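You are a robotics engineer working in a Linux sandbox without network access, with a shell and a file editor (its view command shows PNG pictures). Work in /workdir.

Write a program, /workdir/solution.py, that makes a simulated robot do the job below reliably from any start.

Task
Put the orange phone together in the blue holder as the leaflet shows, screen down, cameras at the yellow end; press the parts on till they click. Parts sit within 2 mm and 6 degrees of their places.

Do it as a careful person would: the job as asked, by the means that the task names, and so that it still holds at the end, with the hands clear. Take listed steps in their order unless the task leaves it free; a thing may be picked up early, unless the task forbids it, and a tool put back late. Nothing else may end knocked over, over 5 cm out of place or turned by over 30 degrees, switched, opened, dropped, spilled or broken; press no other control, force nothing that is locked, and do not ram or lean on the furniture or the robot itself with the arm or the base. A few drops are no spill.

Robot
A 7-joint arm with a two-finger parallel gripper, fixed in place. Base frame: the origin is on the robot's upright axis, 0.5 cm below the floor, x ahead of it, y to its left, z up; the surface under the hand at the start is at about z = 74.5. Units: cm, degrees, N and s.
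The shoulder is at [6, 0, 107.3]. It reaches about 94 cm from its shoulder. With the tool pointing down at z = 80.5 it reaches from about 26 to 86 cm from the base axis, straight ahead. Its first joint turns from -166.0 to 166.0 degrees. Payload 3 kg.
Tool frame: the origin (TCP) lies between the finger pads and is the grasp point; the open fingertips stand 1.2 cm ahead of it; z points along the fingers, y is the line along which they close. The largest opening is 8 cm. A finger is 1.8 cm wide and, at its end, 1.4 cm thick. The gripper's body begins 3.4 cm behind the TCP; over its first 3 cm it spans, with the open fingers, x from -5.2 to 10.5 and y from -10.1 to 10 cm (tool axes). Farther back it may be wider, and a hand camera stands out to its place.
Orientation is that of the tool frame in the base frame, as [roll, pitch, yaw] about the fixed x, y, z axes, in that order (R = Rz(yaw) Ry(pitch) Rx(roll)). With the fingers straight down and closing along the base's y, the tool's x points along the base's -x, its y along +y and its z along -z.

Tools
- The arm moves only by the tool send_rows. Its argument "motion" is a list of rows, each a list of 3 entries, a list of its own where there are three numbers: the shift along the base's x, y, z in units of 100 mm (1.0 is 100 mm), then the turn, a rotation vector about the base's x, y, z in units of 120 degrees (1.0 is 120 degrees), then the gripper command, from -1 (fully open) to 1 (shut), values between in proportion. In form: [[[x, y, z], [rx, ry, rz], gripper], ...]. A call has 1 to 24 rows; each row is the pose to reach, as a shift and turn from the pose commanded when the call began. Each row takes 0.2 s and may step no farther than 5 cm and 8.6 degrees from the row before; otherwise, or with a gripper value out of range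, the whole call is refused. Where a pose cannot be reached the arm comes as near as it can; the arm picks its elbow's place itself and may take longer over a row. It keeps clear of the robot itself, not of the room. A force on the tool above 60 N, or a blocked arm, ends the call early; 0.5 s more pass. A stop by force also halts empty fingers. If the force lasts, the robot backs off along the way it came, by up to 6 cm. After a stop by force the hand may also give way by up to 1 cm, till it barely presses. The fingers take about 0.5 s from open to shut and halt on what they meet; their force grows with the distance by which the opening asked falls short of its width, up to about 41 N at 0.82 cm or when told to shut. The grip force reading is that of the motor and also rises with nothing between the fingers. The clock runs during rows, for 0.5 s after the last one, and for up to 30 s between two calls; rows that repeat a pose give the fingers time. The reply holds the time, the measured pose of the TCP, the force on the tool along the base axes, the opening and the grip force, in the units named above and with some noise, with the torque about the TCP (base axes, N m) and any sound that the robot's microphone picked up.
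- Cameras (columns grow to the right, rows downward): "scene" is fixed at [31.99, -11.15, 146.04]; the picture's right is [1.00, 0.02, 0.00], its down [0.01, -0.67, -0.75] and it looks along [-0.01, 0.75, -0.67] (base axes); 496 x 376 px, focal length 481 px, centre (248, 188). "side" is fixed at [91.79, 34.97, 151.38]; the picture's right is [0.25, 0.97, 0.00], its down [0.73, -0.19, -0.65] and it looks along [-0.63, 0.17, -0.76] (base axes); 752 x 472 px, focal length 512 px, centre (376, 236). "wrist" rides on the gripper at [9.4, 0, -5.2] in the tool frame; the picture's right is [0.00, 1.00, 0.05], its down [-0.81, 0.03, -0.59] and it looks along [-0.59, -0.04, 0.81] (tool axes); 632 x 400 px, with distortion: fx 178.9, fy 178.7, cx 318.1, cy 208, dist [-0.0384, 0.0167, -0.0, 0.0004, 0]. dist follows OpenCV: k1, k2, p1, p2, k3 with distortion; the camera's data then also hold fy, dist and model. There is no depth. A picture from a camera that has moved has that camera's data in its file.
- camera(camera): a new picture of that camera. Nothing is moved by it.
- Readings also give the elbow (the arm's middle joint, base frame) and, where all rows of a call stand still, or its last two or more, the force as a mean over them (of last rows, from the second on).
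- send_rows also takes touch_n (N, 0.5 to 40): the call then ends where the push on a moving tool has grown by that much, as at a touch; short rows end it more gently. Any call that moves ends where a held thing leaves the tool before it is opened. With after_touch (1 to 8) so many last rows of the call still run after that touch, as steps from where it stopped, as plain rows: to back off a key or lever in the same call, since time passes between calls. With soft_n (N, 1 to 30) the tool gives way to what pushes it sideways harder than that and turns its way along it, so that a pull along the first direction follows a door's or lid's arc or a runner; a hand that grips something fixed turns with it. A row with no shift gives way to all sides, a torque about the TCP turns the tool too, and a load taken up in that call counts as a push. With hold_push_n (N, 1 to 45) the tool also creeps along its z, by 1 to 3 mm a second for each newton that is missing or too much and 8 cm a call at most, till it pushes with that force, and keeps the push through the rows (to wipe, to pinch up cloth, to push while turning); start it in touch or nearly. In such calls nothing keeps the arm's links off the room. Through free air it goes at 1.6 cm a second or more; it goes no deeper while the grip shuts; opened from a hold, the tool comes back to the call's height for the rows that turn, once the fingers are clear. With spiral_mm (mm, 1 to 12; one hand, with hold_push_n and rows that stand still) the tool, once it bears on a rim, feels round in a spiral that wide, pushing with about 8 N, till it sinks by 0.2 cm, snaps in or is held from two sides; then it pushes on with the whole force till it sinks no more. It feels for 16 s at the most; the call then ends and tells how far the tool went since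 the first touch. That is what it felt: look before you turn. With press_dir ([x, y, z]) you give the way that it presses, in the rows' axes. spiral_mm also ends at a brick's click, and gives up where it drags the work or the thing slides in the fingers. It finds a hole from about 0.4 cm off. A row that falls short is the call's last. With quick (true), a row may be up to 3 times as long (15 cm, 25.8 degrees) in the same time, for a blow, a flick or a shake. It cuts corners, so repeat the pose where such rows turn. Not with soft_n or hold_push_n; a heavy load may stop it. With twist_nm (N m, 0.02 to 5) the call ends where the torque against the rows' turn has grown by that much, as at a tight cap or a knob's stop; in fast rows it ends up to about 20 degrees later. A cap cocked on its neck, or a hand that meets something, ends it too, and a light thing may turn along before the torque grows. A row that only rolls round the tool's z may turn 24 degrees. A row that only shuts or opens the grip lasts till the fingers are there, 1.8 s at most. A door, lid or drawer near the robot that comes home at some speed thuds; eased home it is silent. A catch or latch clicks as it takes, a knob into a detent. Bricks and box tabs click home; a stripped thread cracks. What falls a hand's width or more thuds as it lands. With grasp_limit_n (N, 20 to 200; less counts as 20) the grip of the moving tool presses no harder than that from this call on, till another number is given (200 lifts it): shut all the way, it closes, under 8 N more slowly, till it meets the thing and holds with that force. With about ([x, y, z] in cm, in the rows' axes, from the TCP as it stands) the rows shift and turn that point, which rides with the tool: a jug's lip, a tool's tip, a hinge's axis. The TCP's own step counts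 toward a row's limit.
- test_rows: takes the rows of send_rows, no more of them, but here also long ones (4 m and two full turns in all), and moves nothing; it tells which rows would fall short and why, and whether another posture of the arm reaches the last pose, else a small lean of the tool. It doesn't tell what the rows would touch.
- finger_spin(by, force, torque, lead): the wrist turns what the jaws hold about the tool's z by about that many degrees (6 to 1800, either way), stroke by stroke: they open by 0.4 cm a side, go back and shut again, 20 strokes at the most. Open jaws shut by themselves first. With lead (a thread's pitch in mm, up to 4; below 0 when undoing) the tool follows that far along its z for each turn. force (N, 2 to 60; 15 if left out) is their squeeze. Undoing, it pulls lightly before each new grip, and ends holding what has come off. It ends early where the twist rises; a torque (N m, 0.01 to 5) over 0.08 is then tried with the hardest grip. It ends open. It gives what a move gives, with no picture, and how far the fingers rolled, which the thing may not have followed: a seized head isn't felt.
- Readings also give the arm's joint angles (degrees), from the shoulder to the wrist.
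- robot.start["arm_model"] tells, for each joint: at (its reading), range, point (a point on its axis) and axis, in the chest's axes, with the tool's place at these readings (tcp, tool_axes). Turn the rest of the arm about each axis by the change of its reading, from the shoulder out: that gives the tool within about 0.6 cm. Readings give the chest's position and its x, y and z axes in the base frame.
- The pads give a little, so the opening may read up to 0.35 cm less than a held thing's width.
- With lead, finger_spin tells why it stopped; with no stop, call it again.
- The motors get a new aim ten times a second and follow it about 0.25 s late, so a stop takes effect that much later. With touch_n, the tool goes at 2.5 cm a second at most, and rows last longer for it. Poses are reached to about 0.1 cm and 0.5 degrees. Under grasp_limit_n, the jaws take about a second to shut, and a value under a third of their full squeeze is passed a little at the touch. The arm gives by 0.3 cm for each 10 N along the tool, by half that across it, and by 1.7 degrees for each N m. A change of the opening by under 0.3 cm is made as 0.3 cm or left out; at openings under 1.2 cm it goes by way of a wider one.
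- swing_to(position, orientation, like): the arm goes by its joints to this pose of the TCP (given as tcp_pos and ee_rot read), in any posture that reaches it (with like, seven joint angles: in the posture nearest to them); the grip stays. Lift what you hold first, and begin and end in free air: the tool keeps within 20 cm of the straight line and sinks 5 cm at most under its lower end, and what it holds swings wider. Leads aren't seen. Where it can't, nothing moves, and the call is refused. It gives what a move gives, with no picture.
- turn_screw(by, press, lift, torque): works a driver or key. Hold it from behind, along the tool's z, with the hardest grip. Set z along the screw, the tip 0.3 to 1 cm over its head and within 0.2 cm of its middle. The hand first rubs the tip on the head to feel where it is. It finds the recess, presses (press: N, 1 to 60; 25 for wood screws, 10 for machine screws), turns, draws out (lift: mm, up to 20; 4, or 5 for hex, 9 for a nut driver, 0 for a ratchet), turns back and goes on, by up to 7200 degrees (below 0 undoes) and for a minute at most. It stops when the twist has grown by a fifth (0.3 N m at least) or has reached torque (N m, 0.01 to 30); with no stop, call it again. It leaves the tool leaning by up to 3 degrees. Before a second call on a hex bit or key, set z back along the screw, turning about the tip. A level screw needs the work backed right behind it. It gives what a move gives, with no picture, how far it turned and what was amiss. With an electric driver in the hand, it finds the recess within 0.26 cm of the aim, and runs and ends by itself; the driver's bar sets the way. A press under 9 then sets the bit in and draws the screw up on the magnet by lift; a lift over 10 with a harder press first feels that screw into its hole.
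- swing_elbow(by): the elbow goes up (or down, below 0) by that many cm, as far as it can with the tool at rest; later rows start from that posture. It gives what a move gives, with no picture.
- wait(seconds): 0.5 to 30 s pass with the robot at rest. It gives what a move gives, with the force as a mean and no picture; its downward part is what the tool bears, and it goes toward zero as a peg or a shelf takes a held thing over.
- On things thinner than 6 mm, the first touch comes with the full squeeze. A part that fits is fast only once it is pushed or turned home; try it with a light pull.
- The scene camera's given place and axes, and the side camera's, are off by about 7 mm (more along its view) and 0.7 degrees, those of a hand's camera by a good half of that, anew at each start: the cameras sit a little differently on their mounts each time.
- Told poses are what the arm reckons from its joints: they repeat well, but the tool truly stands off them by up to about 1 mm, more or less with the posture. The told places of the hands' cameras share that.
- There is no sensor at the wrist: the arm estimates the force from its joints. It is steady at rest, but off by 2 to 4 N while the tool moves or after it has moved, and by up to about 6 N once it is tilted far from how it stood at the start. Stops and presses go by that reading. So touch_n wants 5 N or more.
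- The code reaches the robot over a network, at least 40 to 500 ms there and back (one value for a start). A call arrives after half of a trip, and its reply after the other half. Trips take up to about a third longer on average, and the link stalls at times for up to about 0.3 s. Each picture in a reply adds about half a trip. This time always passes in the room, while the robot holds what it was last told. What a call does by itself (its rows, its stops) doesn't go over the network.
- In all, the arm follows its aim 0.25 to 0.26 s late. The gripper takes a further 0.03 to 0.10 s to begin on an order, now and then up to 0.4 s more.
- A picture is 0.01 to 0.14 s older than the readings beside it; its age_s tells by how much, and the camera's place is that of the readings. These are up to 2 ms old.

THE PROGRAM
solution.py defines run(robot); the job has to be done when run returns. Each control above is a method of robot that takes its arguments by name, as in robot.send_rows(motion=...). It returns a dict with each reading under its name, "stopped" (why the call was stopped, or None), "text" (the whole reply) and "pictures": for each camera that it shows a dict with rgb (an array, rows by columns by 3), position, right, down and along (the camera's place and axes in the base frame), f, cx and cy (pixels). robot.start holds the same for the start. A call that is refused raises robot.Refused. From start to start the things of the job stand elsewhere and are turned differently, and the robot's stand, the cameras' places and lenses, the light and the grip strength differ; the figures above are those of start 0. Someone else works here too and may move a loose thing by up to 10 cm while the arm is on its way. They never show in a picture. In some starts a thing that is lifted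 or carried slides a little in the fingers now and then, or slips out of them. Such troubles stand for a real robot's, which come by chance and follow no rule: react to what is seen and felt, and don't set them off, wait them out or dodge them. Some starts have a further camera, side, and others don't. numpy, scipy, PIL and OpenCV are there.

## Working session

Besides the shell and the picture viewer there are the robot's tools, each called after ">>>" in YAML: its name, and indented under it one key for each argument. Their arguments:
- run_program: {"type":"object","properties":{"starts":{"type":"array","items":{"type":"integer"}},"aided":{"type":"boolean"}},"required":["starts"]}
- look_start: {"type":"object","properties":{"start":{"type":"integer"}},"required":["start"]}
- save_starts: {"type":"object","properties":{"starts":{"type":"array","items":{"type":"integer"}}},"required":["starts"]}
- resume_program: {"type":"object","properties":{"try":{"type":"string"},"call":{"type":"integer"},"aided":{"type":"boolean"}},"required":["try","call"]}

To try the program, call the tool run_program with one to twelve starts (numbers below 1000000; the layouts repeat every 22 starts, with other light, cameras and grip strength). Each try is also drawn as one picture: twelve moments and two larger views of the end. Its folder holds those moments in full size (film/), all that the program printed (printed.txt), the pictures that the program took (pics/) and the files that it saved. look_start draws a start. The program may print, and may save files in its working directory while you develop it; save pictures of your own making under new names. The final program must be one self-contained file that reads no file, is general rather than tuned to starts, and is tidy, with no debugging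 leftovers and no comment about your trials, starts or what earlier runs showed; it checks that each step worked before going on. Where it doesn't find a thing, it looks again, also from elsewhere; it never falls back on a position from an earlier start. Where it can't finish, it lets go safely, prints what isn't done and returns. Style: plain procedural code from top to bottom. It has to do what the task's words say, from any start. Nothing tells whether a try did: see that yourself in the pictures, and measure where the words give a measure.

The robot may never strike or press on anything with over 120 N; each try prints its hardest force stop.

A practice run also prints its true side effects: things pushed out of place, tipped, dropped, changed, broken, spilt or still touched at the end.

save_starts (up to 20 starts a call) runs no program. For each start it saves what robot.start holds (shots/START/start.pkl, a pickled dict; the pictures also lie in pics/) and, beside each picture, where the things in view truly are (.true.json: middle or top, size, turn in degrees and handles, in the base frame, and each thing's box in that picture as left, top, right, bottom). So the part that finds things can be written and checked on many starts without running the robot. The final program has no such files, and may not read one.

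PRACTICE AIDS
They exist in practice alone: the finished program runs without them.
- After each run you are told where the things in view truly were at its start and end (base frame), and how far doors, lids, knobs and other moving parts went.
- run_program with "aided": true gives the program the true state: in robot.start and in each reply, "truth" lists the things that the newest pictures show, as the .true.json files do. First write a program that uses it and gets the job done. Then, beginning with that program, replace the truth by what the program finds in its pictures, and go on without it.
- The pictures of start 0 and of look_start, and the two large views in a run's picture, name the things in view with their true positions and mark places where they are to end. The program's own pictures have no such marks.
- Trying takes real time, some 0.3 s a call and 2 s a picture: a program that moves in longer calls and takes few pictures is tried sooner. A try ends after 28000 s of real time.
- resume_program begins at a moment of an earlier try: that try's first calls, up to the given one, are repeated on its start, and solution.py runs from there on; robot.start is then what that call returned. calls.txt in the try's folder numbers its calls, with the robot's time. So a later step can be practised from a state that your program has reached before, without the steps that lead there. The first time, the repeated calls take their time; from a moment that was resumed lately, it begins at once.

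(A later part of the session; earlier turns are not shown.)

```bash
cd /workdir && cat src/4_vision.py
```

```text
# ---------------------------------------------------------------------------
# Finding and measuring things in pictures
# ---------------------------------------------------------------------------

def camera_pose(picture):
    pose = make_pose(picture["position"])
    axes = np.column_stack([picture[key] for key in ("right", "down", "along")])
    pose[:3, :3] = Rotation.from_matrix(axes).as_matrix()
    return pose


def make_view(picture, correction):
    """A picture ready to measure in; correction is the error of the camera's told pose."""
    told = camera_pose(picture)
    return SimpleNamespace(
        image=cv2.GaussianBlur(np.float32(picture["rgb"]), (0, 0), 0.6),
        clear=np.ones(picture["rgb"].shape[:2], np.float32),
        told=told, pose=told @ correction,
        focal=np.array([picture["f"], picture.get("fy", picture["f"])]),
        centre=np.array([picture["cx"], picture["cy"]]),
        distortion=np.array(picture.get("dist", np.zeros(5)), float))


def project(view, points, camera=None):
    """The pixels of base-frame points; far outside the picture for those that can't be seen."""
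    camera = view.pose if camera is None else camera
    local = (points - camera[:3, 3]) @ camera[:3, :3]
    x, y = (np.clip(local[..., i] / np.maximum(local[..., 2], 1e-3), -3, 3) for i in (0, 1))
    k1, k2, p1, p2, k3 = view.distortion
    r2 = x * x + y * y
    gain = 1 + r2 * (k1 + r2 * (k2 + r2 * k3))
    u = x * gain + 2 * p1 * x * y + p2 * (r2 + 2 * x * x)
    v = y * gain + 2 * p2 * x * y + p1 * (r2 + 2 * y * y)
    return np.stack([u, v], -1) * view.focal + view.centre


def rays(view, pixels):
    """The base-frame directions in which these pixels look."""
    flat = cv2.undistortPoints(((pixels - view.centre) / view.focal)[:, None], np.eye(3),
                               view.distortion)[:, 0]
    return unit(np.column_stack([flat, np.ones(len(flat))]) @ view.pose[:3, :3].T)


def sample(image, pixels, method=cv2.INTER_LINEAR):
    return cv2.remap(image, np.float32(pixels), None, method)


def hide_box(view, pose, low, high):
    """Mark the pixels that a box covers as not to be used."""
    grid = np.meshgrid(*np.linspace(low, high, 5).T)
    pixels = project(view, apply(pose, np.stack(grid, -1).reshape(-1, 3)))
    cv2.fillConvexPoly(view.clear, cv2.convexHull(np.int32(np.round(pixels))), 0)


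def outline(patch, spacing):
    """Points round a patch, and the outward normal at each."""
    points, normals = [], []
    half = np.array([patch.width, patch.length]) / 2 - patch.radius
    for side in range(4):
        out, along = direction(90 * side), direction(90 * side + 90)
        depth, span = half[side % 2], half[1 - side % 2]
        count = int(2 * span / spacing)
        for step in np.arange(count) - (count - 1) / 2:
            points.append(out * (depth + patch.radius) + along * step * spacing)
            normals.append(out)
        count = round(np.pi / 2 * patch.radius / spacing)
        for step in np.arange(count) + 0.5:
            normals.append(direction(90 * (side + step / count)))
            points.append(out * depth + along * span + patch.radius * normals[-1])
    return np.array(points) + (patch.x, patch.y, patch.z), np.array(normals)


def paint(patches, points):
    """The colour of a drawing at these points; zero where it has none."""
    colours = np.zeros(points.shape[:-1] + (3,), np.float32)
    for patch in patches:
        half = np.array([patch.width, patch.length]) / 2 - patch.radius
        beyond = np.maximum(np.abs(points[..., :2] - (patch.x, patch.y)) - half, 0)
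        colours[np.linalg.norm(beyond, axis=-1) <= patch.radius] = patch.colour
    return colours


def shades(rgb):
    """Log brightness and two hue channels, which change little with the light."""
    red, green, blue = np.moveaxis(np.log(np.maximum(rgb, 0) + 20), -1, 0)
    return np.stack([(red + green + blue) / 3, 1.4 * (red - green),
                     0.6 * (red + green) - 1.2 * blue], -1)


def edge_field(image):
    """For each pixel the direction of the edge there, as a doubled angle; short where faint."""
    dx, dy = (cv2.Sobel(image, cv2.CV_32F, *order) / 8 for order in ((1, 0), (0, 1)))
    xx, yy, xy = (dx * dx).sum(-1), (dy * dy).sum(-1), (dx * dy).sum(-1)
    return np.stack([xx - yy, 2 * xy]) / (xx + yy + 0.003)


def square_grid(radius, cell):
    steps = np.arange(-round(radius / cell), round(radius / cell) + 1) * cell
    x, y = np.meshgrid(steps, steps)
    return np.stack([x, y, 0 * x], -1)


def face_height(name):
    """The height of the face on which most of a thing's pattern lies."""
    return next(patch.z for patch in DRAWINGS[name] if patch.sharp)


def radius_of(name):
    return np.hypot(DRAWINGS[name][0].width, DRAWINGS[name][0].length) / 2


@lru_cache(None)
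def templates(name):
    """The cell size at which a thing is searched for, and its looks at every turn."""
    radius = radius_of(name)
    cell = 0.07 if radius < 1.5 else 0.12 if radius < 4 else 0.22
    period = PARTS[name].period if name in PARTS else 360
    grid = square_grid(1.3 * radius + 2 * cell, cell)
    size = len(grid)
    fine = square_grid((3 * size - 1) / 2 * cell / 3, cell / 3)
    looks = []
    for yaw in np.arange(0, period, 10 if radius < 2.5 else 5):
        colours = paint(DRAWINGS[name], apply(level_pose((0, 0, 0), -yaw), fine))
        inside = np.float32(colours.any(-1))
        colours[inside == 0] = GREY
        inside, colours = (cv2.resize(cv2.GaussianBlur(image, (0, 0), 1.5), (size, size),
                                      interpolation=cv2.INTER_AREA) for image in (inside, colours))
        body, reach = np.float32(inside > 0.7), np.float32(inside > 0.01)
        tones = shades(colours)
        edges = edge_field(tones) * reach
        tones[..., 0] -= tones[body > 0, 0].mean()
        tones = np.moveaxis(tones, -1, 0) * body
        looks.append((yaw, np.concatenate([edges / np.linalg.norm(edges),
                                           tones / np.linalg.norm(tones), [reach, body]])))
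    return cell, looks


def search(view, name, scale, centre, radius):
    """The best match (score up to 1, pose) for a thing lying level within radius of centre."""
    cell, looks = templates(name)
    margin = looks[0][1].shape[-1] // 2
    grid = square_grid(radius / scale + margin * cell, cell) * scale + centre
    pixels = project(view, grid + (0, 0, face_height(name) * scale))
    fine = sample(view.image, cv2.resize(pixels, None, fx=2, fy=2))
    tones = shades(cv2.resize(fine, pixels.shape[:2], interpolation=cv2.INTER_AREA))
    seen = cv2.erode(np.float32(sample(view.clear, pixels) > 0.99), None)
    edges = edge_field(tones) * seen
    tones = np.moveaxis(tones - np.float32([tones[..., 0].mean(), 0, 0]), -1, 0)
    size = [fft.next_fast_len(len(grid), True)] * 2
    spectra = fft.rfft2(np.concatenate(
        [edges, tones, [(edges ** 2).sum(0), (tones ** 2).sum(0), seen]]), size)
    count = len(grid) - 2 * margin
    best = (0, level_pose(centre))
    for yaw, look in looks:
        kernel = np.conj(fft.rfft2(look, size))
        both = spectra[:7] * kernel
        sums = [both[:2].sum(0), both[2:5].sum(0), both[5], both[6],
                spectra[2] * kernel[6], spectra[7] * kernel[6]]
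        edge, tone, edge_power, tone_power, brightness, visible = (
            fft.irfft2(np.array(sums), size)[:, :count, :count])
        area = look[6].sum()
        edge /= np.sqrt(np.maximum(edge_power, 0) + 0.01 * area)
        tone /= np.sqrt(np.maximum(tone_power - brightness ** 2 / area, 0) + 0.002 * area)
        scores = (edge + tone) / 2 * (visible > 0.85 * area)
        row, column = np.unravel_index(scores.argmax(), scores.shape)
        if scores[row, column] > best[0]:
            best = scores[row, column], level_pose(grid[row + margin, column + margin], yaw)
    return best


@lru_cache(None)
def edge_model(patches):
    """Points on a drawing's sharp edges: place, normal, wall height and colour step inward."""
    found = []
    for index, patch in enumerate(patches):
        if not patch.sharp:
            continue
        points, normals = outline(patch, np.clip((patch.width + patch.length) / 30, 0.08, 0.2))
        inner, outer = points - 0.02 * normals, points + 0.02 * normals
        beside = paint(patches, outer)
        steps = unit(shades(np.float32(patch.colour)) - shades(beside))
        steps[~beside.any(-1)] = 0
        keep = ~paint(patches[index + 1:], inner).any(-1) & (beside != patch.colour).any(-1)
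        found.append([a[keep] for a in (points, normals, np.full(len(keep), patch.wall), steps)])
    return [np.concatenate(column) for column in zip(*found)]


def find_edges(view, drawing, scale, pose, reach):
    """Where a thing's edges lie in a view, within reach pixels of where the pose puts them."""
    points, normals, walls, steps = edge_model(drawing)
    outward = normals @ pose[:3, :3].T
    facing = ((view.pose[:3, 3] - apply(pose, points * scale)) * outward).sum(1) > 0
    points = points - np.outer(walls * facing, (0, 0, 1))
    places = apply(pose, points * scale)
    pixels = project(view, places)
    along = unit(project(view, places + 0.01 * np.cross(pose[:3, 2], outward)) - pixels)
    across = along[:, ::-1] * (-1, 1)
    offsets = np.arange(-reach - 0.75, reach + 0.8, 0.25)
    lines = pixels[:, None] + offsets[:, None] * across[:, None]
    profile = sum(sample(view.image, lines + k * along[:, None], cv2.INTER_CUBIC)
                  for k in (-1, 0, 1)) / 3
    strength = np.linalg.norm(profile[:, :-4] - profile[:, 4:], axis=-1)
    tones = shades(profile)
    agreement = (unit(tones[:, :-4] - tones[:, 4:]) * steps[:, None]).sum(-1)
    agreement[~steps.any(-1)] = 1
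    before, here, after = strength[:, :-2], strength[:, 1:-1], strength[:, 2:]
    merit = here * (here > before) * (here >= after) * (agreement[:, 1:-1] > 0.2)
    peak = np.arange(len(points)), merit.argmax(1)
    bend = np.minimum(before[peak] - 2 * here[peak] + after[peak], -1e-6)
    shift = offsets[peak[1] + 3] + 0.125 * (before[peak] - after[peak]) / bend
    visible = sample(view.clear, lines).min(1) > 0.99
    good = visible & (merit[peak] > 3)
    return SimpleNamespace(
        view=view, points=points[good], across=across[good], visible=visible.sum(),
        pixels=(pixels + shift[:, None] * across)[good],
        weight=np.minimum(merit[peak][good] / 15, 1))


def edge_errors(edges, scale, pose, camera=None):
    expected = project(edges.view, apply(pose, edges.points * scale), camera)
    return ((expected - edges.pixels) * edges.across).sum(1)


def agreeing_share(found, scale, pose):
    agree = sum((np.abs(edge_errors(edges, scale, pose)) < 0.7).sum() for edges in found)
    return agree / max(sum(edges.visible for edges in found), 20)


def soften(errors, limit):
    """Errors whose squares grow only slowly beyond the limit, so that strays count little."""
    return np.sign(errors) * limit * np.sqrt(np.log1p((errors / limit) ** 2))


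def fit(views, drawing, scale, guess, freedom, reaches=(4, 2.5, 1.5, 1.5)):
    """Fit a drawing to the views. Gives the share of its edges that agree, and its pose.

    freedom tells how far the pose may be from the guess: x, y, z and the turns about them.
    """
    def pose_at(change):
        return guess @ make_pose(*np.split(change * freedom, 2))

    def errors(change):
        pose = pose_at(change)
        return np.concatenate([soften(edge_errors(edges, scale, pose), reach / 4) * edges.weight
                               for edges in found] + [change])

    change = np.zeros(6)
    for reach in reaches:
        found = [find_edges(view, drawing, scale, pose_at(change), reach) for view in views]
        change = least_squares(errors, change, max_nfev=15).x
    return agreeing_share(found, scale, pose_at(change)), pose_at(change)


def fit_camera(views, name, scale, guess):
    """Fit the camera's correction and the kit's scale to views of a level thing of known height.

    Gives the share of edges that agree, the scale, the thing's pose and the correction.
    """
    def solution(change):
        shift, turn, (x, y, yaw), (growth,) = np.split(change, (3, 6, 9))
        return (scale + 0.05 * growth, guess @ level_pose((x, y, 0), 5 * yaw),
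                make_pose(shift, 0.4 * turn))

    def errors(change):
        size, pose, correction = solution(change)
        return np.concatenate([
            soften(edge_errors(edges, size, pose, edges.view.told @ correction), reach / 4)
            * edges.weight for edges in found] + [change])

    drawing, found = DRAWINGS[name], []
    for view in views:
        matches = [search(view, name, scale, guess[:3, 3] + (0, 0, height), 3)
                   for height in np.arange(-2.5, 2.6, 0.5)]
        share, pose = max((fit([view], drawing, scale, pose, (0.5, 0.5, 0.5, 0.3, 0.3, 4))
                           for _, pose in matches), key=first)
        if share > 0.55:
            found.append(find_edges(view, drawing, scale, pose, 2))
    change = np.zeros(10)
    for reach in (40, 4, 2.5, 1.5, 1.5):
        change = least_squares(errors, change, max_nfev=20).x
        size, pose, correction = solution(change)
        for view in views:
            view.pose = view.told @ correction
        found = [find_edges(view, drawing, size, pose, min(reach, 4)) for view in views]
    return agreeing_share(found, size, pose), size, pose, correction


def meeting_depth(base, ray, other):
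    """How far along a ray it passes nearest to another one that starts base away from it."""
    across = np.cross(ray, other)
    return (np.cross(base, other) * across).sum(-1) / ((across ** 2).sum(-1) + 1e-9)


def stereo_points(view, other):
    """The base-frame places of the spots that can be recognised in both views."""
    spots, marks = zip(*(cv2.SIFT_create(contrastThreshold=0.02).detectAndCompute(
        np.uint8(v.image.mean(-1).clip(0, 255)), np.uint8(v.clear)) for v in (view, other)))
    if min(map(len, spots)) < 2:
        return np.zeros((0, 3))
    pairs = np.array([(a.queryIdx, a.trainIdx) for a, b in cv2.BFMatcher().knnMatch(*marks, k=2)
                      if a.distance < 0.7 * b.distance], int).reshape(-1, 2)
    if not len(pairs):
        return np.zeros((0, 3))
    a, b = (rays(v, cv2.KeyPoint_convert(found))[index]
            for v, found, index in zip((view, other), spots, pairs.T))
    base = other.pose[:3, 3] - view.pose[:3, 3]
    depth = meeting_depth(base, a, b)
    meet = (np.abs(unit(np.cross(a, b)) @ base) < 0.25) & (depth > 12) & (depth < 70)
    return (view.pose[:3, 3] + depth[:, None] * a)[meet]


@lru_cache(None)
def face_model(name):
    """A grid of points on a part's top, which of them belong to it, and its shades there."""
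    grid = square_grid(1.3 * radius_of(name), radius_of(name) / 40)
    grid[..., 2] = paint([patch._replace(colour=patch.z) for patch in DRAWINGS[name]], grid)[..., 0]
    colours = paint(DRAWINGS[name], grid)
    return grid, cv2.erode(np.float32(colours.any(-1)), None), shades(colours)


def likeness(view, name, scale, pose):
    """How well the pattern on a part's top agrees with a view, from -1 to 1."""
    grid, inside, drawn = face_model(name)
    pixels = project(view, apply(pose, grid * scale))
    weight = inside * sample(view.clear, pixels)

    def details(tones):
        fine, coarse = (cv2.GaussianBlur(tones * weight[..., None], (0, 0), blur)
                        / (cv2.GaussianBlur(weight, (0, 0), blur)[..., None] + 1e-6) for blur in (1, 6))
        return unit(((fine - coarse) * weight[..., None]).ravel())

    return details(drawn) @ details(shades(sample(view.image, pixels)))


def locate(views, name, scale, centre, radius):
    """The best match (confidence up to 1, pose) for a part in two views, at whatever height."""
    face = (0, 0, face_height(name) * scale)
    eyes = [view.pose[:3, 3] for view in views]
    matches = [search(view, name, scale, centre, radius) for view in views]
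    ray, other = (unit(pose[:3, 3] + face - eye) for (_, pose), eye in zip(matches, eyes))
    meeting = eyes[0] + meeting_depth(eyes[1] - eyes[0], ray, other) * ray - face
    if 0.2 < abs(meeting[2] - centre[2]) < 4:
        matches += [search(view, name, scale, meeting, 1) for view in views]
    changes = [np.eye(4)]
    if PARTS[name].period == 360:
        changes += [level_pose((0, 0, 0), 180)]
    if DRAWINGS[name][0].length > 4 * DRAWINGS[name][0].width:
        changes += [level_pose((0, along, 0)) for along in (-0.4, 0.4)]
    results = []
    for (score, pose), change in product(matches, changes):
        share, pose = fit(views, DRAWINGS[name], scale, pose @ change, (0.3, 0.3, 0.3, 1, 1, 6))
        pattern = np.mean([likeness(view, name, scale, pose) for view in views])
        results.append((score + share + 2 * pattern, (score + share) / 2, pose))
    return max(results, key=first)[1:]
```

```bash
cd /workdir && cat src/5_motion.py src/6_setup.py
```

```text
# ---------------------------------------------------------------------------
# Moving the hand
# ---------------------------------------------------------------------------

def tool_pose(reading):
    pose = make_pose(reading["tcp_pos"])
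    pose[:3, :3] = Rotation.from_euler("xyz", reading["ee_rot"], degrees=True).as_matrix()
    return pose


def hand_pose(position, heading, lean=(0, 0, 0)):
    """The fingers point down and the camera looks toward heading; then the hand leans."""
    return make_pose(position, lean) @ level_pose((0, 0, 0), heading) @ np.diag([-1, 1, -1, 1])


def heading_and_lean(pose):
    lean = unit(np.cross((0, 0, -1), pose[:3, 2])) * tilt_of(pose)
    return yaw_of(make_pose(turn=-lean) @ pose) + 180, lean


def bearing(job, position):
    x, y = position[:2] - job.shoulder[:2]
    return np.degrees(np.arctan2(y, x))


def wrist_turn(job, pose):
    """The hand's heading, counted from the way that the arm points."""
    middle = np.mean(WRIST_RANGE)
    return wrap(heading_and_lean(pose)[0] - bearing(job, pose[:3, 3]) - middle) + middle


def outward_lean(job, position, angle):
    return direction(bearing(job, position) - 90) * angle


def leaflet_gap(job, pose):
    """How far the hand stays from the leaflet."""
    if job.leaflet is None:
        return np.inf
    corners = apply(relative(job.leaflet, pose), HAND_CORNERS)
    return np.maximum(corners[:, 2], np.abs(corners[:, 0]) - LEAFLET_HALF_WIDTH).min()


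def stretch(job, pose):
    """The distance from the shoulder to the wrist."""
    flange = apply(pose, (0, 0, -HAND_LENGTH)) - job.shoulder
    along = flange @ pose[:3, 2]
    return np.hypot(along, np.sqrt(flange @ flange - along ** 2) - WRIST_OFFSET)


def can_reach(job, pose):
    return (ARM_SPAN[0] < stretch(job, pose) < ARM_SPAN[1] and leaflet_gap(job, pose) > 1.0
            and WRIST_RANGE[0] < wrist_turn(job, pose) < WRIST_RANGE[1])


def path(job, start, end, step):
    """Poses from start to end, a row apart; the wrist turns the way that it has room for."""
    (heading, lean), (last_heading, last_lean) = heading_and_lean(start), heading_and_lean(end)
    shift, tip = end[:3, 3] - start[:3, 3], last_lean - lean
    turn = (wrist_turn(job, end) - wrist_turn(job, start)
            + wrap(bearing(job, end[:3, 3]) - bearing(job, start[:3, 3])))
    count = int(max(np.linalg.norm(shift) / step, (abs(turn) + np.linalg.norm(tip)) / 8)) + 1
    return [hand_pose(start[:3, 3] + share * shift, heading + share * turn, lean + share * tip)
            for share in np.arange(1, count + 1) / count]


def send(job, steps, **options):
    """Run rows, each given as (shift, turn) from the present aim."""
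    grip = 1 - 2 * min(job.opening / FULL_OPENING, 1)
    rows = [[list(np.divide(shift, 10)), list(np.divide(turn, 120)), grip] for shift, turn in steps]
    job.reading = job.robot.send_rows(motion=rows, **options)
    job.pose = tool_pose(job.reading)
    job.clicks += sum(job.reading["text"].count(sound) for sound in ("snap", "click"))
    if job.held_width and not -0.35 < job.reading["opening"] - job.held_width < 0.2:
        job.held_width = 0
        raise Trouble("it is not in the fingers")


def move(job, target, step=3.0, rest=0, **options):
    """Go straight to a pose. False if something stopped the hand."""
    while True:
        poses = path(job, job.pose, target, step)
        steps = [(pose[:3, 3] - job.pose[:3, 3], turn_between(job.pose, pose)) for pose in poses]
        send(job, steps[:20] if len(steps) > 20 else steps + steps[-1:] * rest, **options)
        if job.reading["stopped"] or "out of reach" in job.reading["text"]:
            return False
        if len(steps) <= 20:
            return True


def settle(job, target, tolerance=(0.03, 0.03, 0.06)):
    """Take out the error that the friction in the joints leaves after a move."""
    for _ in range(4):
        if (np.all(np.abs(target[:3, 3] - job.pose[:3, 3]) < tolerance)
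                or not move(job, target, rest=1)):
            return


def shift(job, *shifts):
    """Shift the aim by each of these in turn, all counted from where it is now."""
    send(job, [(step, np.zeros(3)) for step in shifts])


def above_parts(job, pose):
    """The pose, raised if need be until the hand clears everything on the table."""
    return raised(pose, max(0, job.clear_height - apply(pose, HAND_CORNERS)[:, 2].min()))


def travel(job, target):
    """Go to above a pose at a height that clears the parts, and round the leaflet if need be."""
    start, end = above_parts(job, job.pose), above_parts(job, target)
    needed = min(leaflet_gap(job, start), leaflet_gap(job, end), 2.0) - 0.2
    stops = [start, end]
    for detour in (4, 8, 14, 20):
        if all(leaflet_gap(job, pose) > needed and stretch(job, pose) < ARM_SPAN[1] + 0.3
               for a, b in zip(stops, stops[1:]) for pose in path(job, a, b, 2.0)):
            break
        stops = [start, *(make_pose(-detour * direction(bearing(job, pose[:3, 3]))) @ pose
                          for pose in (start, end)), end]
    for stop in stops:
        if not np.allclose(stop[:3], job.pose[:3], rtol=0, atol=(0.02, 0.02, 0.02, 0.3)):
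            if not move(job, stop, step=1.0 if stop is start else 3.0, rest=1):
                raise Trouble("the hand was stopped on its way")


def set_opening(job, opening):
    job.opening = opening
    shift(job, np.zeros(3), np.zeros(3))


def feel_down(job, target):
    """Go down to a pose, or until the hand touches something. True at a touch."""
    return not move(job, target, step=0.15, touch_n=7)


def take_view(job):
    """A picture of the wrist camera, with the fingers marked as in the way."""
    view = make_view(job.robot.camera(camera="wrist")["pictures"]["wrist"], job.correction)
    view.image *= job.white_balance
    half = job.reading["opening"] / 2
    for side in (-1, 1):
        hide_box(view, job.pose, (-1, side * (half - 0.1), -4), (1, side * (half + 1.5), TIP + 0.1))
    hide_box(view, job.pose, (-3, -12, -5), (3, 12, -1.8))
    return view


def viewpoint(job, point, heading, back, height, aside):
    """The hand pose that has the camera behind, above and beside a point; None if out of reach."""
    place = point - back * direction(heading) + (0, 0, height) + aside * direction(heading + 90)
    for angle in range(0, 41, 4):
        pose = hand_pose((0, 0, 0), heading, outward_lean(job, point, angle))
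        pose[:3, 3] = place - pose[:3, :3] @ job.camera
        pose = above_parts(job, pose)
        if can_reach(job, pose):
            return pose
    return None


def look_at(job, point, heading, back, height, asides=(0,)):
    """Take views of a point, from as near to the wanted heading as the arm can."""
    job.opening = FULL_OPENING
    for further, turn in product((0, 4, 8), sorted(range(-165, 181, 15), key=abs)):
        poses = [viewpoint(job, point, heading + turn, back + further, height + further, aside)
                 for aside in asides]
        if all(pose is not None for pose in poses):
            views = []
            for pose in poses:
                travel(job, pose)
                views.append(take_view(job))
            return views
    return []


def look_closely(job, point, heading, radius):
    """Two views from the left and the right that show everything within radius of a point."""
    aside = 2.8 + 0.15 * radius
    return look_at(job, point, heading, 2.5 + 0.85 * radius, 8 + 0.5 * radius, (-aside, aside))


# ---------------------------------------------------------------------------
# Getting to know the workplace
# ---------------------------------------------------------------------------

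def begin(robot):
    start = robot.start
    pose = tool_pose(start)
    return SimpleNamespace(
        robot=robot, reading=start, pose=pose, opening=FULL_OPENING, held_width=0, clicks=0,
        shoulder=np.add(start["chest position"], start["arm_model"]["point"][0]),
        camera=relative(pose, camera_pose(start["pictures"]["wrist"]))[:3, 3],
        correction=np.eye(4), white_balance=np.ones(3, np.float32), scale=1.0,
        clear_height=TABLE_HEIGHT + 8, leaflet=None, holder=None, phone=None,
        places={}, posts={}, mounted=[])


def find_holder(job):
    """Find the holder in the fixed cameras' pictures, then face it and find it again."""
    middle = job.shoulder + (40, 35, TABLE_HEIGHT + PAD_ABOVE_TABLE - job.shoulder[2])
    _, guess = max((search(make_view(picture, np.eye(4)), "holder", 1, middle, 50)
                    for picture in job.robot.start["pictures"].values()), key=first)
    for turn in (0, -25, 25, -50, 50):
        heading = np.clip(bearing(job, guess[:3, 3]) + turn, -30, 85)
        lookout = hand_pose(job.shoulder + 50 * direction(heading) - (0, 0, 5), heading)
        job.reading = job.robot.swing_to(
            position=list(lookout[:3, 3]), like=[heading, 0, 0, 130, 0, 50, 0],
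            orientation=list(Rotation.from_matrix(lookout[:3, :3]).as_euler("xyz", degrees=True)))
        job.pose = tool_pose(job.reading)
        ahead = np.append((job.shoulder + 65 * direction(heading))[:2], middle[2])
        score, job.holder = search(take_view(job), "holder", 1, ahead, 30)
        if score > 0.45:
            return
    raise Trouble("the holder was not found")


def find_leaflet(job):
    """Find the plane of the leaflet, which stands behind the holder, and the colour of white."""
    heading = yaw_of(job.holder) + 90
    views = look_at(job, job.holder[:3, 3], heading, 10, 22, (-7, 0, 7))
    if not views:
        raise Trouble("the holder is out of reach")
    pixels = np.concatenate([view.image[view.clear > 0] for view in views])
    paleness = pixels.min(1)
    job.white_balance = 170 / np.median(pixels[paleness >= np.percentile(paleness, 92)], 0)
    _, job.holder = search(views[1], "holder", 1, job.holder[:3, 3], 6)
    points = np.concatenate([stereo_points(*pair) for pair in zip(views, views[1:])])
    points = apply(np.linalg.inv(job.holder), points)
    points = points[(points[:, 1] > 8) & (points[:, 2] > 1)]
    most, leaflet = 12, make_pose((0, 10, 0), (60, 0, 0))
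    for yaw, slope in product(range(-45, 46), range(52, 76)):
        plane = level_pose((0, 0, 0), yaw) @ make_pose(turn=(slope, 0, 0))
        local = points @ plane[:3, :3]
        near = np.abs(local[:, 2, None] - local[:, 2]) < 0.4
        if near.sum(1).max(initial=0) > most:
            local = local[near[near.sum(1).argmax()]]
            most, leaflet = len(local), plane @ make_pose((local.min(0) + local.max(0)) / 2)
    job.leaflet = job.holder @ leaflet @ make_pose((0, 0, 0.8))


def feel_holder(job):
    """Measure the height of the holder's pad with the fingertips."""
    job.opening = 0
    pose = fingertip_pose(job, apply(job.holder, (0, -2, 0)), yaw_of(job.holder))
    travel(job, pose)
    for _ in range(4):
        feel_down(job, raised(pose, -3))
        height = job.pose[2, 3]
        push(job, 8)
        if job.lowest[2, 3] > height - 0.2:
            job.holder = raised(job.holder, job.lowest[2, 3] - pose[2, 3])
            job.clear_height = job.holder[2, 3] + 2.7
            return
    raise Trouble("the holder was not felt")


def calibrate(job, name, guess):
    """Measure the camera's error and the kit's scale on a thing of known height; give its pose."""
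    heading, views = yaw_of(guess) + 90, []
    for extra in (0, 2):
        for turn, back, height, aside in ((0, 8, 9, -3), (0, 8, 16, 4), (-85, 4, 11, 0),
                                          (-85, 10, 10, 0), (85, 4, 11, 0), (85, 10, 10, 0)):
            views += look_at(job, apply(guess, (0, -1, 0)), heading + turn,
                             back + extra, height + extra, (aside,))
        share, scale, pose, correction = fit_camera(views, name, job.scale, guess)
        if share > 0.5:
            job.scale, job.correction = scale, correction
            job.camera = relative(job.pose, views[-1].pose)[:3, 3]
            return pose
    raise Trouble(f"the camera could not be checked on the {name}")


def table_spots(job, height):
    """Points at this height above the table, near enough together to see all of it."""
    rows = [[(x, y, height - PAD_ABOVE_TABLE) for x in range(-36, 37, 12)] for y in (-17, -5, 7)]
    return apply(job.holder, rows[0] + rows[1][::-1] + rows[2])


def covers(job, name, pose, point):
    """Whether a point is within the outline of a thing."""
    edge = DRAWINGS[name][0]
    x, y, _ = np.abs(apply(np.linalg.inv(pose), point))
    return x < job.scale * edge.width / 2 + 0.7 and y < job.scale * edge.length / 2 + 0.7


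def sightings(job, spot, names):
    """Look at a spot and give the best match there (confidence, name, pose) for each part."""
    found = []
    for view in look_at(job, spot, yaw_of(job.holder) + 90, 9, 16):
        size = job.scale * np.array([3.6, 7.6, 0])
        hide_box(view, job.holder, -size - (0, 0, 1.5), size + (0, 0, 0.5))
        for name in names:
            score, pose = search(view, name, job.scale, spot, 10)
            share, pose = fit([view], DRAWINGS[name], job.scale, pose, (0.3, 0.3, 0.1, 1, 1, 6))
            found.append(((2 * score + share) / 3, name, pose))
    return found


def survey(job):
    """Look the table over and note where each part lies."""
    found = [sighting for spot in table_spots(job, POSTS_ABOVE_TABLE)
             for sighting in sightings(job, spot, PARTS)]
    for confidence, name, pose in sorted(found, key=lambda s: -s[0] - 0.03 * radius_of(s[1])):
        taken = any(covers(job, *place, pose[:3, 3]) for place in job.places.items())
        if name not in job.places and not taken and confidence > 0.4:
            job.places[name] = job.posts[name] = pose
```

```bash
cd /workdir && cat src/7_work.py; cat devlog.py
```

```text
# ---------------------------------------------------------------------------
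# Looking for a part and for its seat
# ---------------------------------------------------------------------------

def seat_of(job, name):
    return job.phone @ make_pose(job.scale * np.array(PARTS[name].seat))


def miss_of(job, name, pose):
    """How far a part is from its seat: the shift in the phone's axes, and the turn."""
    miss = relative(seat_of(job, name), pose)
    return miss[:3, 3], wrap(yaw_of(miss), PARTS[name].period)


def phone_drawing(names):
    """The drawing of these parts put together."""
    return tuple(patch._replace(x=patch.x + x, y=patch.y + y, z=patch.z + z)
                 for name in names for x, y, z in [PARTS[name].seat] for patch in DRAWINGS[name])


def measure_phone(job, name):
    """Measure anew where the phone is around a part's seat: it has some play in the holder."""
    views = look_closely(job, seat_of(job, name)[:3, 3], yaw_of(job.phone) + 90,
                         max(radius_of(name), 2))
    share, pose = fit(views, phone_drawing(job.mounted), job.scale, job.phone,
                      (0.1, 0.1, 0.001, 0.001, 0.001, 0.3), (3, 2, 1.5))
    if share < 0.3:
        raise Trouble("the phone does not look as it should")
    job.phone = pose


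def inspect(job, name, guess):
    """Look closely for a part at a place. Gives the confidence that it is there, and its pose."""
    plan = plan_to_seat(job, name, guess)
    heading = heading_and_lean(plan.pick)[0] if plan else bearing(job, guess[:3, 3])
    views = look_closely(job, guess[:3, 3], heading, radius_of(name))
    if not views:
        return 0, guess
    confidence, pose = locate(views, name, job.scale, guess[:3, 3], 2.5)
    return confidence, pose if tilt_of(pose) > 3 else level_pose(pose[:3, 3], yaw_of(pose))


def confirm(job, name, guess):
    """The pose of a part if it is found near a guess, seen from right in front; else None."""
    for _ in range(2):
        confidence, pose = inspect(job, name, guess)
        if confidence > SURE and np.linalg.norm(pose[:3, 3] - guess[:3, 3]) < 1.2:
            return pose
        if confidence < SURE - 0.15:
            break
        guess = pose
    return None


def find(job, name):
    """The pose of a part: where it was last, or else wherever it is found on the table."""
    last = job.places.get(name, job.holder)
    pose = confirm(job, name, last)
    if pose is not None:
        return pose
    spots = table_spots(job, POSTS_ABOVE_TABLE / 2)
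    near = np.append(last[:2, 3], spots[0, 2])
    for spot in [near, *sorted(spots, key=lambda spot: np.linalg.norm(spot - near))]:
        for confidence, _, guess in sightings(job, spot, [name]):
            pose = confirm(job, name, guess) if confidence > 0.45 else None
            if pose is not None:
                return pose
    raise Trouble("it was not found")


# ---------------------------------------------------------------------------
# Planning how to take a part
# ---------------------------------------------------------------------------
# pick and put are poses of the hand, held is the part's pose in the hand.

Plan = namedtuple("Plan", "pick put held width")


def grip_pose(y, z, lean, roll=0):
    """The hand closing along x, with the fingertips about y and their lowest edge at z."""
    pose = hand_pose((0, 0, 0), 90, (lean, roll, 0))
    rise = FINGER_HALF_WIDTH * abs(np.sin(np.radians(lean)))
    pose[:3, 3] = (0, y + np.clip(lean / 30, -0.5, 0.5), z + rise) - TIP * pose[:3, 2]
    return pose


def fingertip_pose(job, point, yaw):
    """The hand with its fingertips on a point; if it has to lean, then with their lower edge."""
    for lean in (0, *range(4, 31, 2)):
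        pose = hand_pose((0, 0, 0), yaw + 90, lean * direction(yaw))
        pose[:3, 3] = point - pose[:3, :3] @ (FINGER_HALF_WIDTH * (lean > 0), 0, TIP)
        if can_reach(job, raised(pose, -1)):
            return pose
    raise Trouble("the holder is out of reach")


def obstacles(job, name):
    """The tops of all that is known to stand on the table, but for one part, as a clearance test.

    Gives a function that tells how far the lowest of some points is above them.
    """
    things = [(job.holder, DRAWINGS["holder"] + HOLDER_STOPS), (job.phone, phone_drawing(job.mounted))]
    things += [(pose, DRAWINGS[other]) for other, pose in job.places.items()
               if other not in (name, *job.mounted)]
    things += [(pose, [Patch(0, 0, 0.7 * edge.width, 0.7 * edge.length, 0, -0.2, GREY)])
               for other, pose in job.posts.items() for edge in DRAWINGS[other][:1]]
    tops = np.linalg.inv([pose @ make_pose(job.scale * np.array([patch.x, patch.y, patch.z]))
                          for pose, patches in things for patch in patches])
    halves = job.scale / 2 * np.array([(patch.width, patch.length)
                                       for _, patches in things for patch in patches])

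    def clearance(points):
        local = np.einsum("tij,pj->pti", tops[:, :3, :3], points) + tops[:, :3, 3]
        over = (np.abs(local[..., :2]) < halves).all(-1)
        above_table = points[:, 2].min() - job.holder[2, 3] + PAD_ABOVE_TABLE + 0.2
        return local[over, 2].min(initial=above_table)

    return clearance


def underside(pose, width):
    """Points under the hand and its fingertips, as they close on something this wide."""
    tips = [(x, side * (width / 2 + y), TIP) for side in (-1, 1)
            for x in (-0.85, -0.3, 0.3, 0.85) for y in (0.1, 0.7, 1.3, 1.9)]
    return apply(pose, np.concatenate([tips, HAND_UNDERSIDE]))


def plan_to_seat(job, name, pose):
    """A grip that takes a part straight to its seat, as upright as can be; None if none does."""
    part, seat, clearance = PARTS[name], seat_of(job, name), obstacles(job, name)
    width = job.scale * DRAWINGS[name][0].width
    grips = [grip_pose(*job.scale * np.array(part.grip), lean) for lean in range(0, 31, 2)]
    for grip in [grip for grip in grips if can_reach(job, seat @ grip)][:3]:
        picks = [pose @ level_pose((0, 0, 0), turn) @ grip
                 for turn in range(0, 360, max(part.period, 15))]
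        for pick in sorted(picks, key=lambda pick: abs(wrist_turn(job, pick))):
            if can_reach(job, pick) and clearance(underside(pick, width)) > -0.1:
                return Plan(pick, seat @ grip, np.linalg.inv(grip), width)
    return None


def free_spot(job, radius):
    """The emptiest place on the table in front of the holder."""
    middle = apply(job.holder, (0, -13 - radius, -PAD_ABOVE_TABLE))
    best = (np.inf, middle)
    for view in look_at(job, middle, yaw_of(job.holder) + 90, 14, 26):
        for x, y in product(range(-9, 10, 3), (0, -3, -6)):
            spot = middle + job.holder[:3, :3] @ (x, y, 0)
            tones = shades(sample(view.image, project(view, square_grid(radius + 2, 0.2) + spot)))
            clutter = np.linalg.norm(edge_field(tones), axis=0).mean() + 0.001 * np.hypot(x, y)
            best = min(best, (clutter, spot), key=first)
    return best[1]


def all_grips(job, name):
    """The ways to hold a part, each with the width between the fingers; the plainest first."""
    part, edge = PARTS[name], DRAWINGS[name][0]
    y, z = job.scale * np.array(part.grip)
    by_its_end = abs(y) > 2
    options = []
    for turn in range(0, 360, 15 if part.period == 1 else 180 if by_its_end else 90):
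        width, length = job.scale * np.roll((edge.width, edge.length), turn % 180 > 0)
        if width < FULL_OPENING - 1:
            options += [(abs(lean) + abs(roll) * (1 + width) + 20 * abs(along),
                         turn, along * length * (not by_its_end), lean, roll, width)
                        for along, lean, roll in product((0, -0.3, 0.3), range(-33, 34, 3), range(-6, 7, 2))]
    for _, turn, along, lean, roll, width in sorted(options):
        height = (z if by_its_end else min(z, 0.06)) + width / 2 * abs(np.sin(np.radians(roll)))
        yield level_pose((0, 0, 0), turn) @ grip_pose(along + y * by_its_end, height, lean, roll), width


def plan_to_table(job, name, pose, spot):
    """A grip that brings a part to a spot on the table, from where it can go to its seat."""
    clearance = obstacles(job, name)
    places = [level_pose(spot, yaw_of(job.holder) + yaw) for yaw in (0, 45, -45, 90, -90, 135, 180)]
    places = [place for place in places if plan_to_seat(job, name, place)]
    plans = []
    for grip, width in all_grips(job, name):
        if can_reach(job, pose @ grip):
            gap = clearance(underside(pose @ grip, width))
            plans += [(gap, Plan(pose @ grip, place @ grip, np.linalg.inv(grip), width))
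                      for place in places if can_reach(job, place @ grip)
                      and clearance(underside(place @ grip, width)) > 0][:1]
            if plans and plans[-1][0] > -0.1:
                break
    if not plans:
        raise Trouble("it is out of reach")
    return max(plans, key=first)[1]


# ---------------------------------------------------------------------------
# Handling a part
# ---------------------------------------------------------------------------

def take(job, plan):
    """Grip a part. Gives the plan, corrected by where the fingers have really got it."""
    job.opening = plan.width + 1.0
    travel(job, plan.pick)
    move(job, raised(plan.pick, 1.0), step=0.5, touch_n=10)
    if feel_down(job, plan.pick) and feel_down(job, plan.pick):
        if job.pose[2, 3] > plan.pick[2, 3] + 0.2:
            raise Trouble("the fingers met something beside it")
        shift(job, (0, 0, 0.15), (0, 0, 0.3))
    else:
        settle(job, plan.pick, (0.1, 0.1, 0.04))
    job.held_width = plan.width
    set_opening(job, max(plan.width - 1.2, 0))
    error = make_pose(relative(plan.pick, job.pose)[:3, 3] * (1, 0, 1))
    return plan._replace(put=plan.put @ error, held=relative(error, plan.held))


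def wiggle(job, radius):
    """Bear down lightly and circle, so that what is under the fingers finds its way in."""
    down = np.array([0, 0, -0.25])
    shift(job, *(down + radius * direction(angle) for angle in range(0, 541, 30)), down, down / 2)


def put_in(job, name, plan):
    """Lower a part into its seat, as far as the fingers can go."""
    lift = job.scale * PARTS[name].lift
    move(job, raised(plan.put, 0.7), step=1.0, rest=1)
    settle(job, raised(plan.put, 0.7), (0.03, 0.03, 0.1))
    if not feel_down(job, raised(plan.put, lift or 0.27)):
        settle(job, raised(plan.put, lift or 0.27))
        if not lift:
            feel_down(job, raised(plan.put, -0.2))
    for radius in (0.15, 0.25, 0.4):
        if job.pose[2, 3] > plan.put[2, 3] + max(lift + 0.15, 0.22) and not job.clicks:
            wiggle(job, radius)


def put_down(job, plan):
    """Lower a part onto the table."""
    move(job, raised(plan.put, 1.0), step=0.5, touch_n=10)
    feel_down(job, raised(plan.put, -0.6))


def let_go(job):
    """Open the fingers a little and draw the hand up."""
    job.held_width = 0
    set_opening(job, job.reading["opening"] + 0.55)
    move(job, above_parts(job, raised(job.pose, 1)), step=0.7)


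def carry(job, name, pose):
    """Bring a part to its seat (True), or else to a place from where it can go there (False)."""
    direct = plan_to_seat(job, name, pose)
    plan = direct or plan_to_table(job, name, pose, free_spot(job, job.scale * radius_of(name)))
    job.clicks = 0
    try:
        plan = take(job, plan)
        travel(job, plan.put)
        if direct:
            put_in(job, name, plan)
        else:
            put_down(job, plan)
    except Trouble:
        if job.held_width:
            feel_down(job, raised(job.pose, -10))
        raise
    finally:
        pose = job.pose @ plan.held
        job.places[name] = raised(pose, -max(0, obstacles(job, name)(pose[None, :3, 3]) - 0.2))
        let_go(job)
    return direct is not None


def touch(job, place, press):
    """Set the fingertips on a part that lies at a place. Gives how much higher than that it is."""
    *spot, opening = job.scale * np.array(press)
    pose = fingertip_pose(job, apply(place, spot), yaw_of(job.phone))
    job.opening = opening
    travel(job, pose)
    move(job, raised(pose, 0.8), step=0.5, touch_n=10)
    for _ in range(2):
        if job.pose[2, 3] > pose[2, 3] + 0.15:
            feel_down(job, raised(pose, -0.5))
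    return job.pose[2, 3] - pose[2, 3]


def push(job, force):
    """Press straight down, harder and harder up to a click or this force, and ease off."""
    clicks, total = job.clicks, np.zeros(3)
    down = -0.3 * direction(bearing(job, job.pose[:3, 3])) - (0, 0, 1)
    for _ in range(14):
        felt = np.array(job.reading["contact_force"])
        step = np.clip((force - felt[2]) / 30, 0.2, 0.5) * down + 0.008 * felt * (1, 1, 0)
        shift(job, step / 2, step)
        total += step
        if job.clicks > clicks or job.reading["contact_force"][2] > force or job.reading["stopped"]:
            break
    job.lowest = job.pose
    if not job.reading["stopped"]:
        shift(job, *np.outer((-0.3, -0.6, -1, -1), total))


def nudge(job, name, pose):
    """Slide a part that lies just off its seat into it, under the fingertips."""
    seat = seat_of(job, name)
    miss = (pose[:3, 3] - seat[:3, 3]) * (1, 1, 0)
    touch(job, make_pose(miss) @ seat, PARTS[name].presses[0])
    shift(job, *np.outer(np.linspace(0, -1, 6), miss))
    wiggle(job, 0.2)
    move(job, above_parts(job, job.pose), step=0.7)


def press_home(job, name):
    """Press a part that lies in its seat, and make sure that it is home."""
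    part = PARTS[name]
    for press in part.presses:
        height = touch(job, seat_of(job, name), press)
        seated = -0.25 < height < (0.3 if part.catch else 0.15)
        if seated:
            push(job, FIRM_PUSH if part.catch else LIGHT_PUSH)
        move(job, above_parts(job, job.pose), step=0.7)
        if not seated:
            raise Trouble("it does not lie in its seat")
    if part.catch and not job.clicks:
        raise Trouble("it did not click")
    if not part.catch:
        miss, turn = miss_of(job, name, find(job, name))
        if np.hypot(*miss[:2]) > 0.25 or abs(turn) > 3:
            raise Trouble("it lies beside its seat")


def mount(job, name):
    """Get a part into its seat and press it home."""
    nudged = False
    for _ in range(12):
        try:
            if job.mounted:
                measure_phone(job, name)
            job.places[name] = pose = find(job, name)
            miss, turn = miss_of(job, name, pose)
            nudged = np.hypot(*miss[:2]) < 0.6 and abs(turn) < 12 and (job.clicks or not nudged)
            if nudged:
                nudge(job, name, pose)
            elif not carry(job, name, pose):
                continue
            press_home(job, name)
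            job.mounted.append(name)
            job.clicks = 0
            return
        except Trouble as trouble:
            print(f"{name}: {trouble}; trying again")
    raise Trouble(f"the {name} could not be put in")


def run(robot):
    job = begin(robot)
    try:
        find_holder(job)
        find_leaflet(job)
        feel_holder(job)
        job.phone = job.holder = calibrate(job, "holder", job.holder)
        survey(job)
        for name in PARTS:
            mount(job, name)
            if name == "screen frame":
                job.phone = calibrate(job, name, job.phone)
    except (Trouble, robot.Refused) as trouble:
        print(f"Not done: {trouble}. Missing:", ", ".join(list(PARTS)[len(job.mounted):]))
    move(job, raised(job.pose, 10))


# ---- development logging ----
import pickle, time
LOG=[];TXT=open('log.txt','w')
def say(*a): print(*a,file=TXT,flush=True)
def pk(v): return SimpleNamespace(**dict(vars(v),image=cv2.imencode('.png',np.clip(v.image,0,255).astype(np.uint8))[1],clear=np.packbits(v.clear>0)))
def keep(job,tag,views,**k): LOG.append(dict(tag=tag,views=[pk(v) for v in views],scale=job.scale,tool=job.pose,phone=job.phone,mounted=list(job.mounted),truth=D.truth,call=D.calls,**k));return len(LOG)-1
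def mm(a): return ' '.join('%.1f'%(10*x) for x in a)
def ps(P): return '(%.2f %.2f %.2f) %.1f'%(*P[:3,3],yaw_of(P))
def tru(name):
    t=[t for n,t in D.truth.items() if all(w in n for w in name.split())]
    return ' T%s %.0f/%.0f z%s'%(t[0]['centre'][:2],t[0]['yaw'],t[0]['tilt'],t[0]['foot_top_z']) if t else ''
D=SimpleNamespace(truth={},views=[],calls=0,tr='',job=None,states={})
def hook(f):
    old=globals()[f.__name__[2:]]
    globals()[f.__name__[2:]]=lambda *a,**k:f(old,*a,**k)
@hook
def h_take_view(old,job):
    v=old(job);D.views.append(v);D.views=D.views[-14:];return v
@hook
def h_send(old,job,steps,**k):
    old(job,steps,**k);t=job.reading['text'];D.job=job
    x=[l[:60] for l in t.split('\n') if l.startswith('heard') or 'reach' in l or (l.startswith('stopped') and 'as much as' not in l)]
    if x: say('    !',D.calls,x,ps(job.pose))
    D.tr+=' %.0f/%.0f:%.1f'%(job.reading['contact_force'][2],np.dot(job.reading['contact_force'],direction(bearing(job,job.pose[:3,3]))),(job.pose[2,3]-getattr(D,'z',0))*10)
@hook
def h_fit_camera(old,views,name,scale,guess):
    r=old(views,name,scale,guess);say('cal',keep(D.job,'c '+name,views,name=name,pose=r[2]),name,'%.2f s=%.4f'%r[:2],ps(r[2]),r[3][:3,3].round(2),turn_between(np.eye(4),r[3]).round(2),'f',views[0].focal[0]);return r
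@hook
def h_locate(old,views,name,*a):
    r=old(views,name,*a);m,t=miss_of(D.job,name,r[1])
    say('  loc',keep(D.job,'l '+name,views,name=name,pose=r[1],args=a),'%.2f'%r[0],ps(r[1]),'tilt %.1f'%tilt_of(r[1]),('miss '+mm(m)+' %.1f'%t) if np.linalg.norm(m)<3 else '',tru(name));return r
@hook
def h_measure_phone(old,job,name):
    P=job.phone
    try: old(job,name)
    finally: d=relative(P,job.phone);say('  phone',keep(job,'p '+name,D.views[-2:],name=name,pose=seat_of(job,name)),mm(d[:2,3]),'%.2f'%yaw_of(d))
@hook
def h_sightings(old,job,spot,names):
    r=old(job,spot,names)
    if r: i=keep(job,'s '+r[0][1],D.views[-1:],name=r[0][1],pose=r[0][2],spot=spot,holder=job.holder)
    if len(r)==1: say('  sight',i,'%.2f'%r[0][0],ps(r[0][2]))
    return r
@hook
def h_survey(old,job):
    old(job);say('survey',{n:ps(p) for n,p in job.places.items()});say('leaflet',ps(relative(job.holder,job.leaflet)))
@hook
def h_take(old,job,plan):
    D.plan=plan;D.before=None
    try: D.plan=old(job,plan);D.before=take_view(job);return D.plan
    finally: say('  take',D.calls,'off',mm((job.pose-plan.pick)[:3,3]),'open %.2f/%.2f'%(job.reading['opening'],plan.width),'lean %.0f wrist %.0f'%(tilt_of(plan.pick),wrist_turn(job,plan.pick)));D.tp=job.pose
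@hook
def h_put_in(old,job,name,plan):
    before,after=D.before,take_view(job)
    a=fit([before],DRAWINGS[name],job.scale,D.tp@plan.held,(.02,.2,.02,2,.5,2));b=fit([after],DRAWINGS[name],job.scale,job.pose@plan.held,(.02,.2,.02,2,.5,2))
    o=''
    for (q,P),T in ((a,D.tp),(b,job.pose)): d=relative(T@plan.held,P);o+=' | %.2f y%.1f r%.1f'%(q,10*d[1,3],turn_between(np.eye(4),d)[0])
    say('  hand',keep(job,'h '+name,[before,after],name=name,pose=job.pose@plan.held,poses=[D.tp@plan.held,job.pose@plan.held],held=plan.held),o,ps(job.pose@plan.held),tru(name))
    return old(job,name,plan)
@hook
def h_let_go(old,job):
    say('  letgo',D.calls,mm(job.phone[:3,:3].T@(job.pose-D.plan.put)[:3,3]),job.reading['contact_force']);old(job)
@hook
def h_touch(old,job,*a):
    r=old(job,*a);say('  touch',D.calls,mm([r]),'lean %.0f'%tilt_of(job.pose));return r
@hook
def h_nudge(old,job,*a):
    say('  nudge',D.calls);old(job,*a)
_print=print
def print(*a,**k):
    _print(*a,**k)
    if not k: _print('  **',D.calls,*a,file=TXT,flush=True)
@hook
def h_wiggle(old,job,*a):
    z=job.pose[2,3];old(job,*a);say('  wiggle',a,mm([job.pose[2,3]-z]))
@hook
def h_fingertip_pose(old,*a):
    r=old(*a);D.z=r[2,3];D.fp=r;return r
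@hook
def h_push(old,job,*a):
    D.tr='';z=job.pose[2,3];r=old(job,*a);say('  push',D.calls,D.tr,'| xy',mm(job.holder[:2,:2].T@(job.lowest-D.fp)[:2,3]));return r
@hook
def h_find(old,job,name):
    D.states[D.calls]=(D.calls,pickle.dumps({k:v for k,v in vars(job).items() if k not in('robot','reading')}));return old(job,name)
@hook
def h_mount(old,job,name):
    say('==',name,'call',D.calls,'t',job.reading['t']);D.states[name]=(D.calls,pickle.dumps({k:v for k,v in vars(job).items() if k not in('robot','reading')}))
    return old(job,name)
class Counting:
    def __init__(s,r): s.r=r;s.start=r.start;s.Refused=r.Refused
    def __getattr__(s,n):
        def f(**k):
            D.calls+=1;r=getattr(s.r,n)(**k)
            if n=='camera': D.truth={t['name']:t for t in r.get('truth') or []}
            return r
        return f
@hook
def h_run(old,robot):
    try: (resume if 'resume' in globals() else old)(Counting(robot))
    finally: pickle.dump(LOG,open('log.pkl','wb'));pickle.dump(D.states,open('states.pkl','wb'));say('cpu',time.process_time())
```

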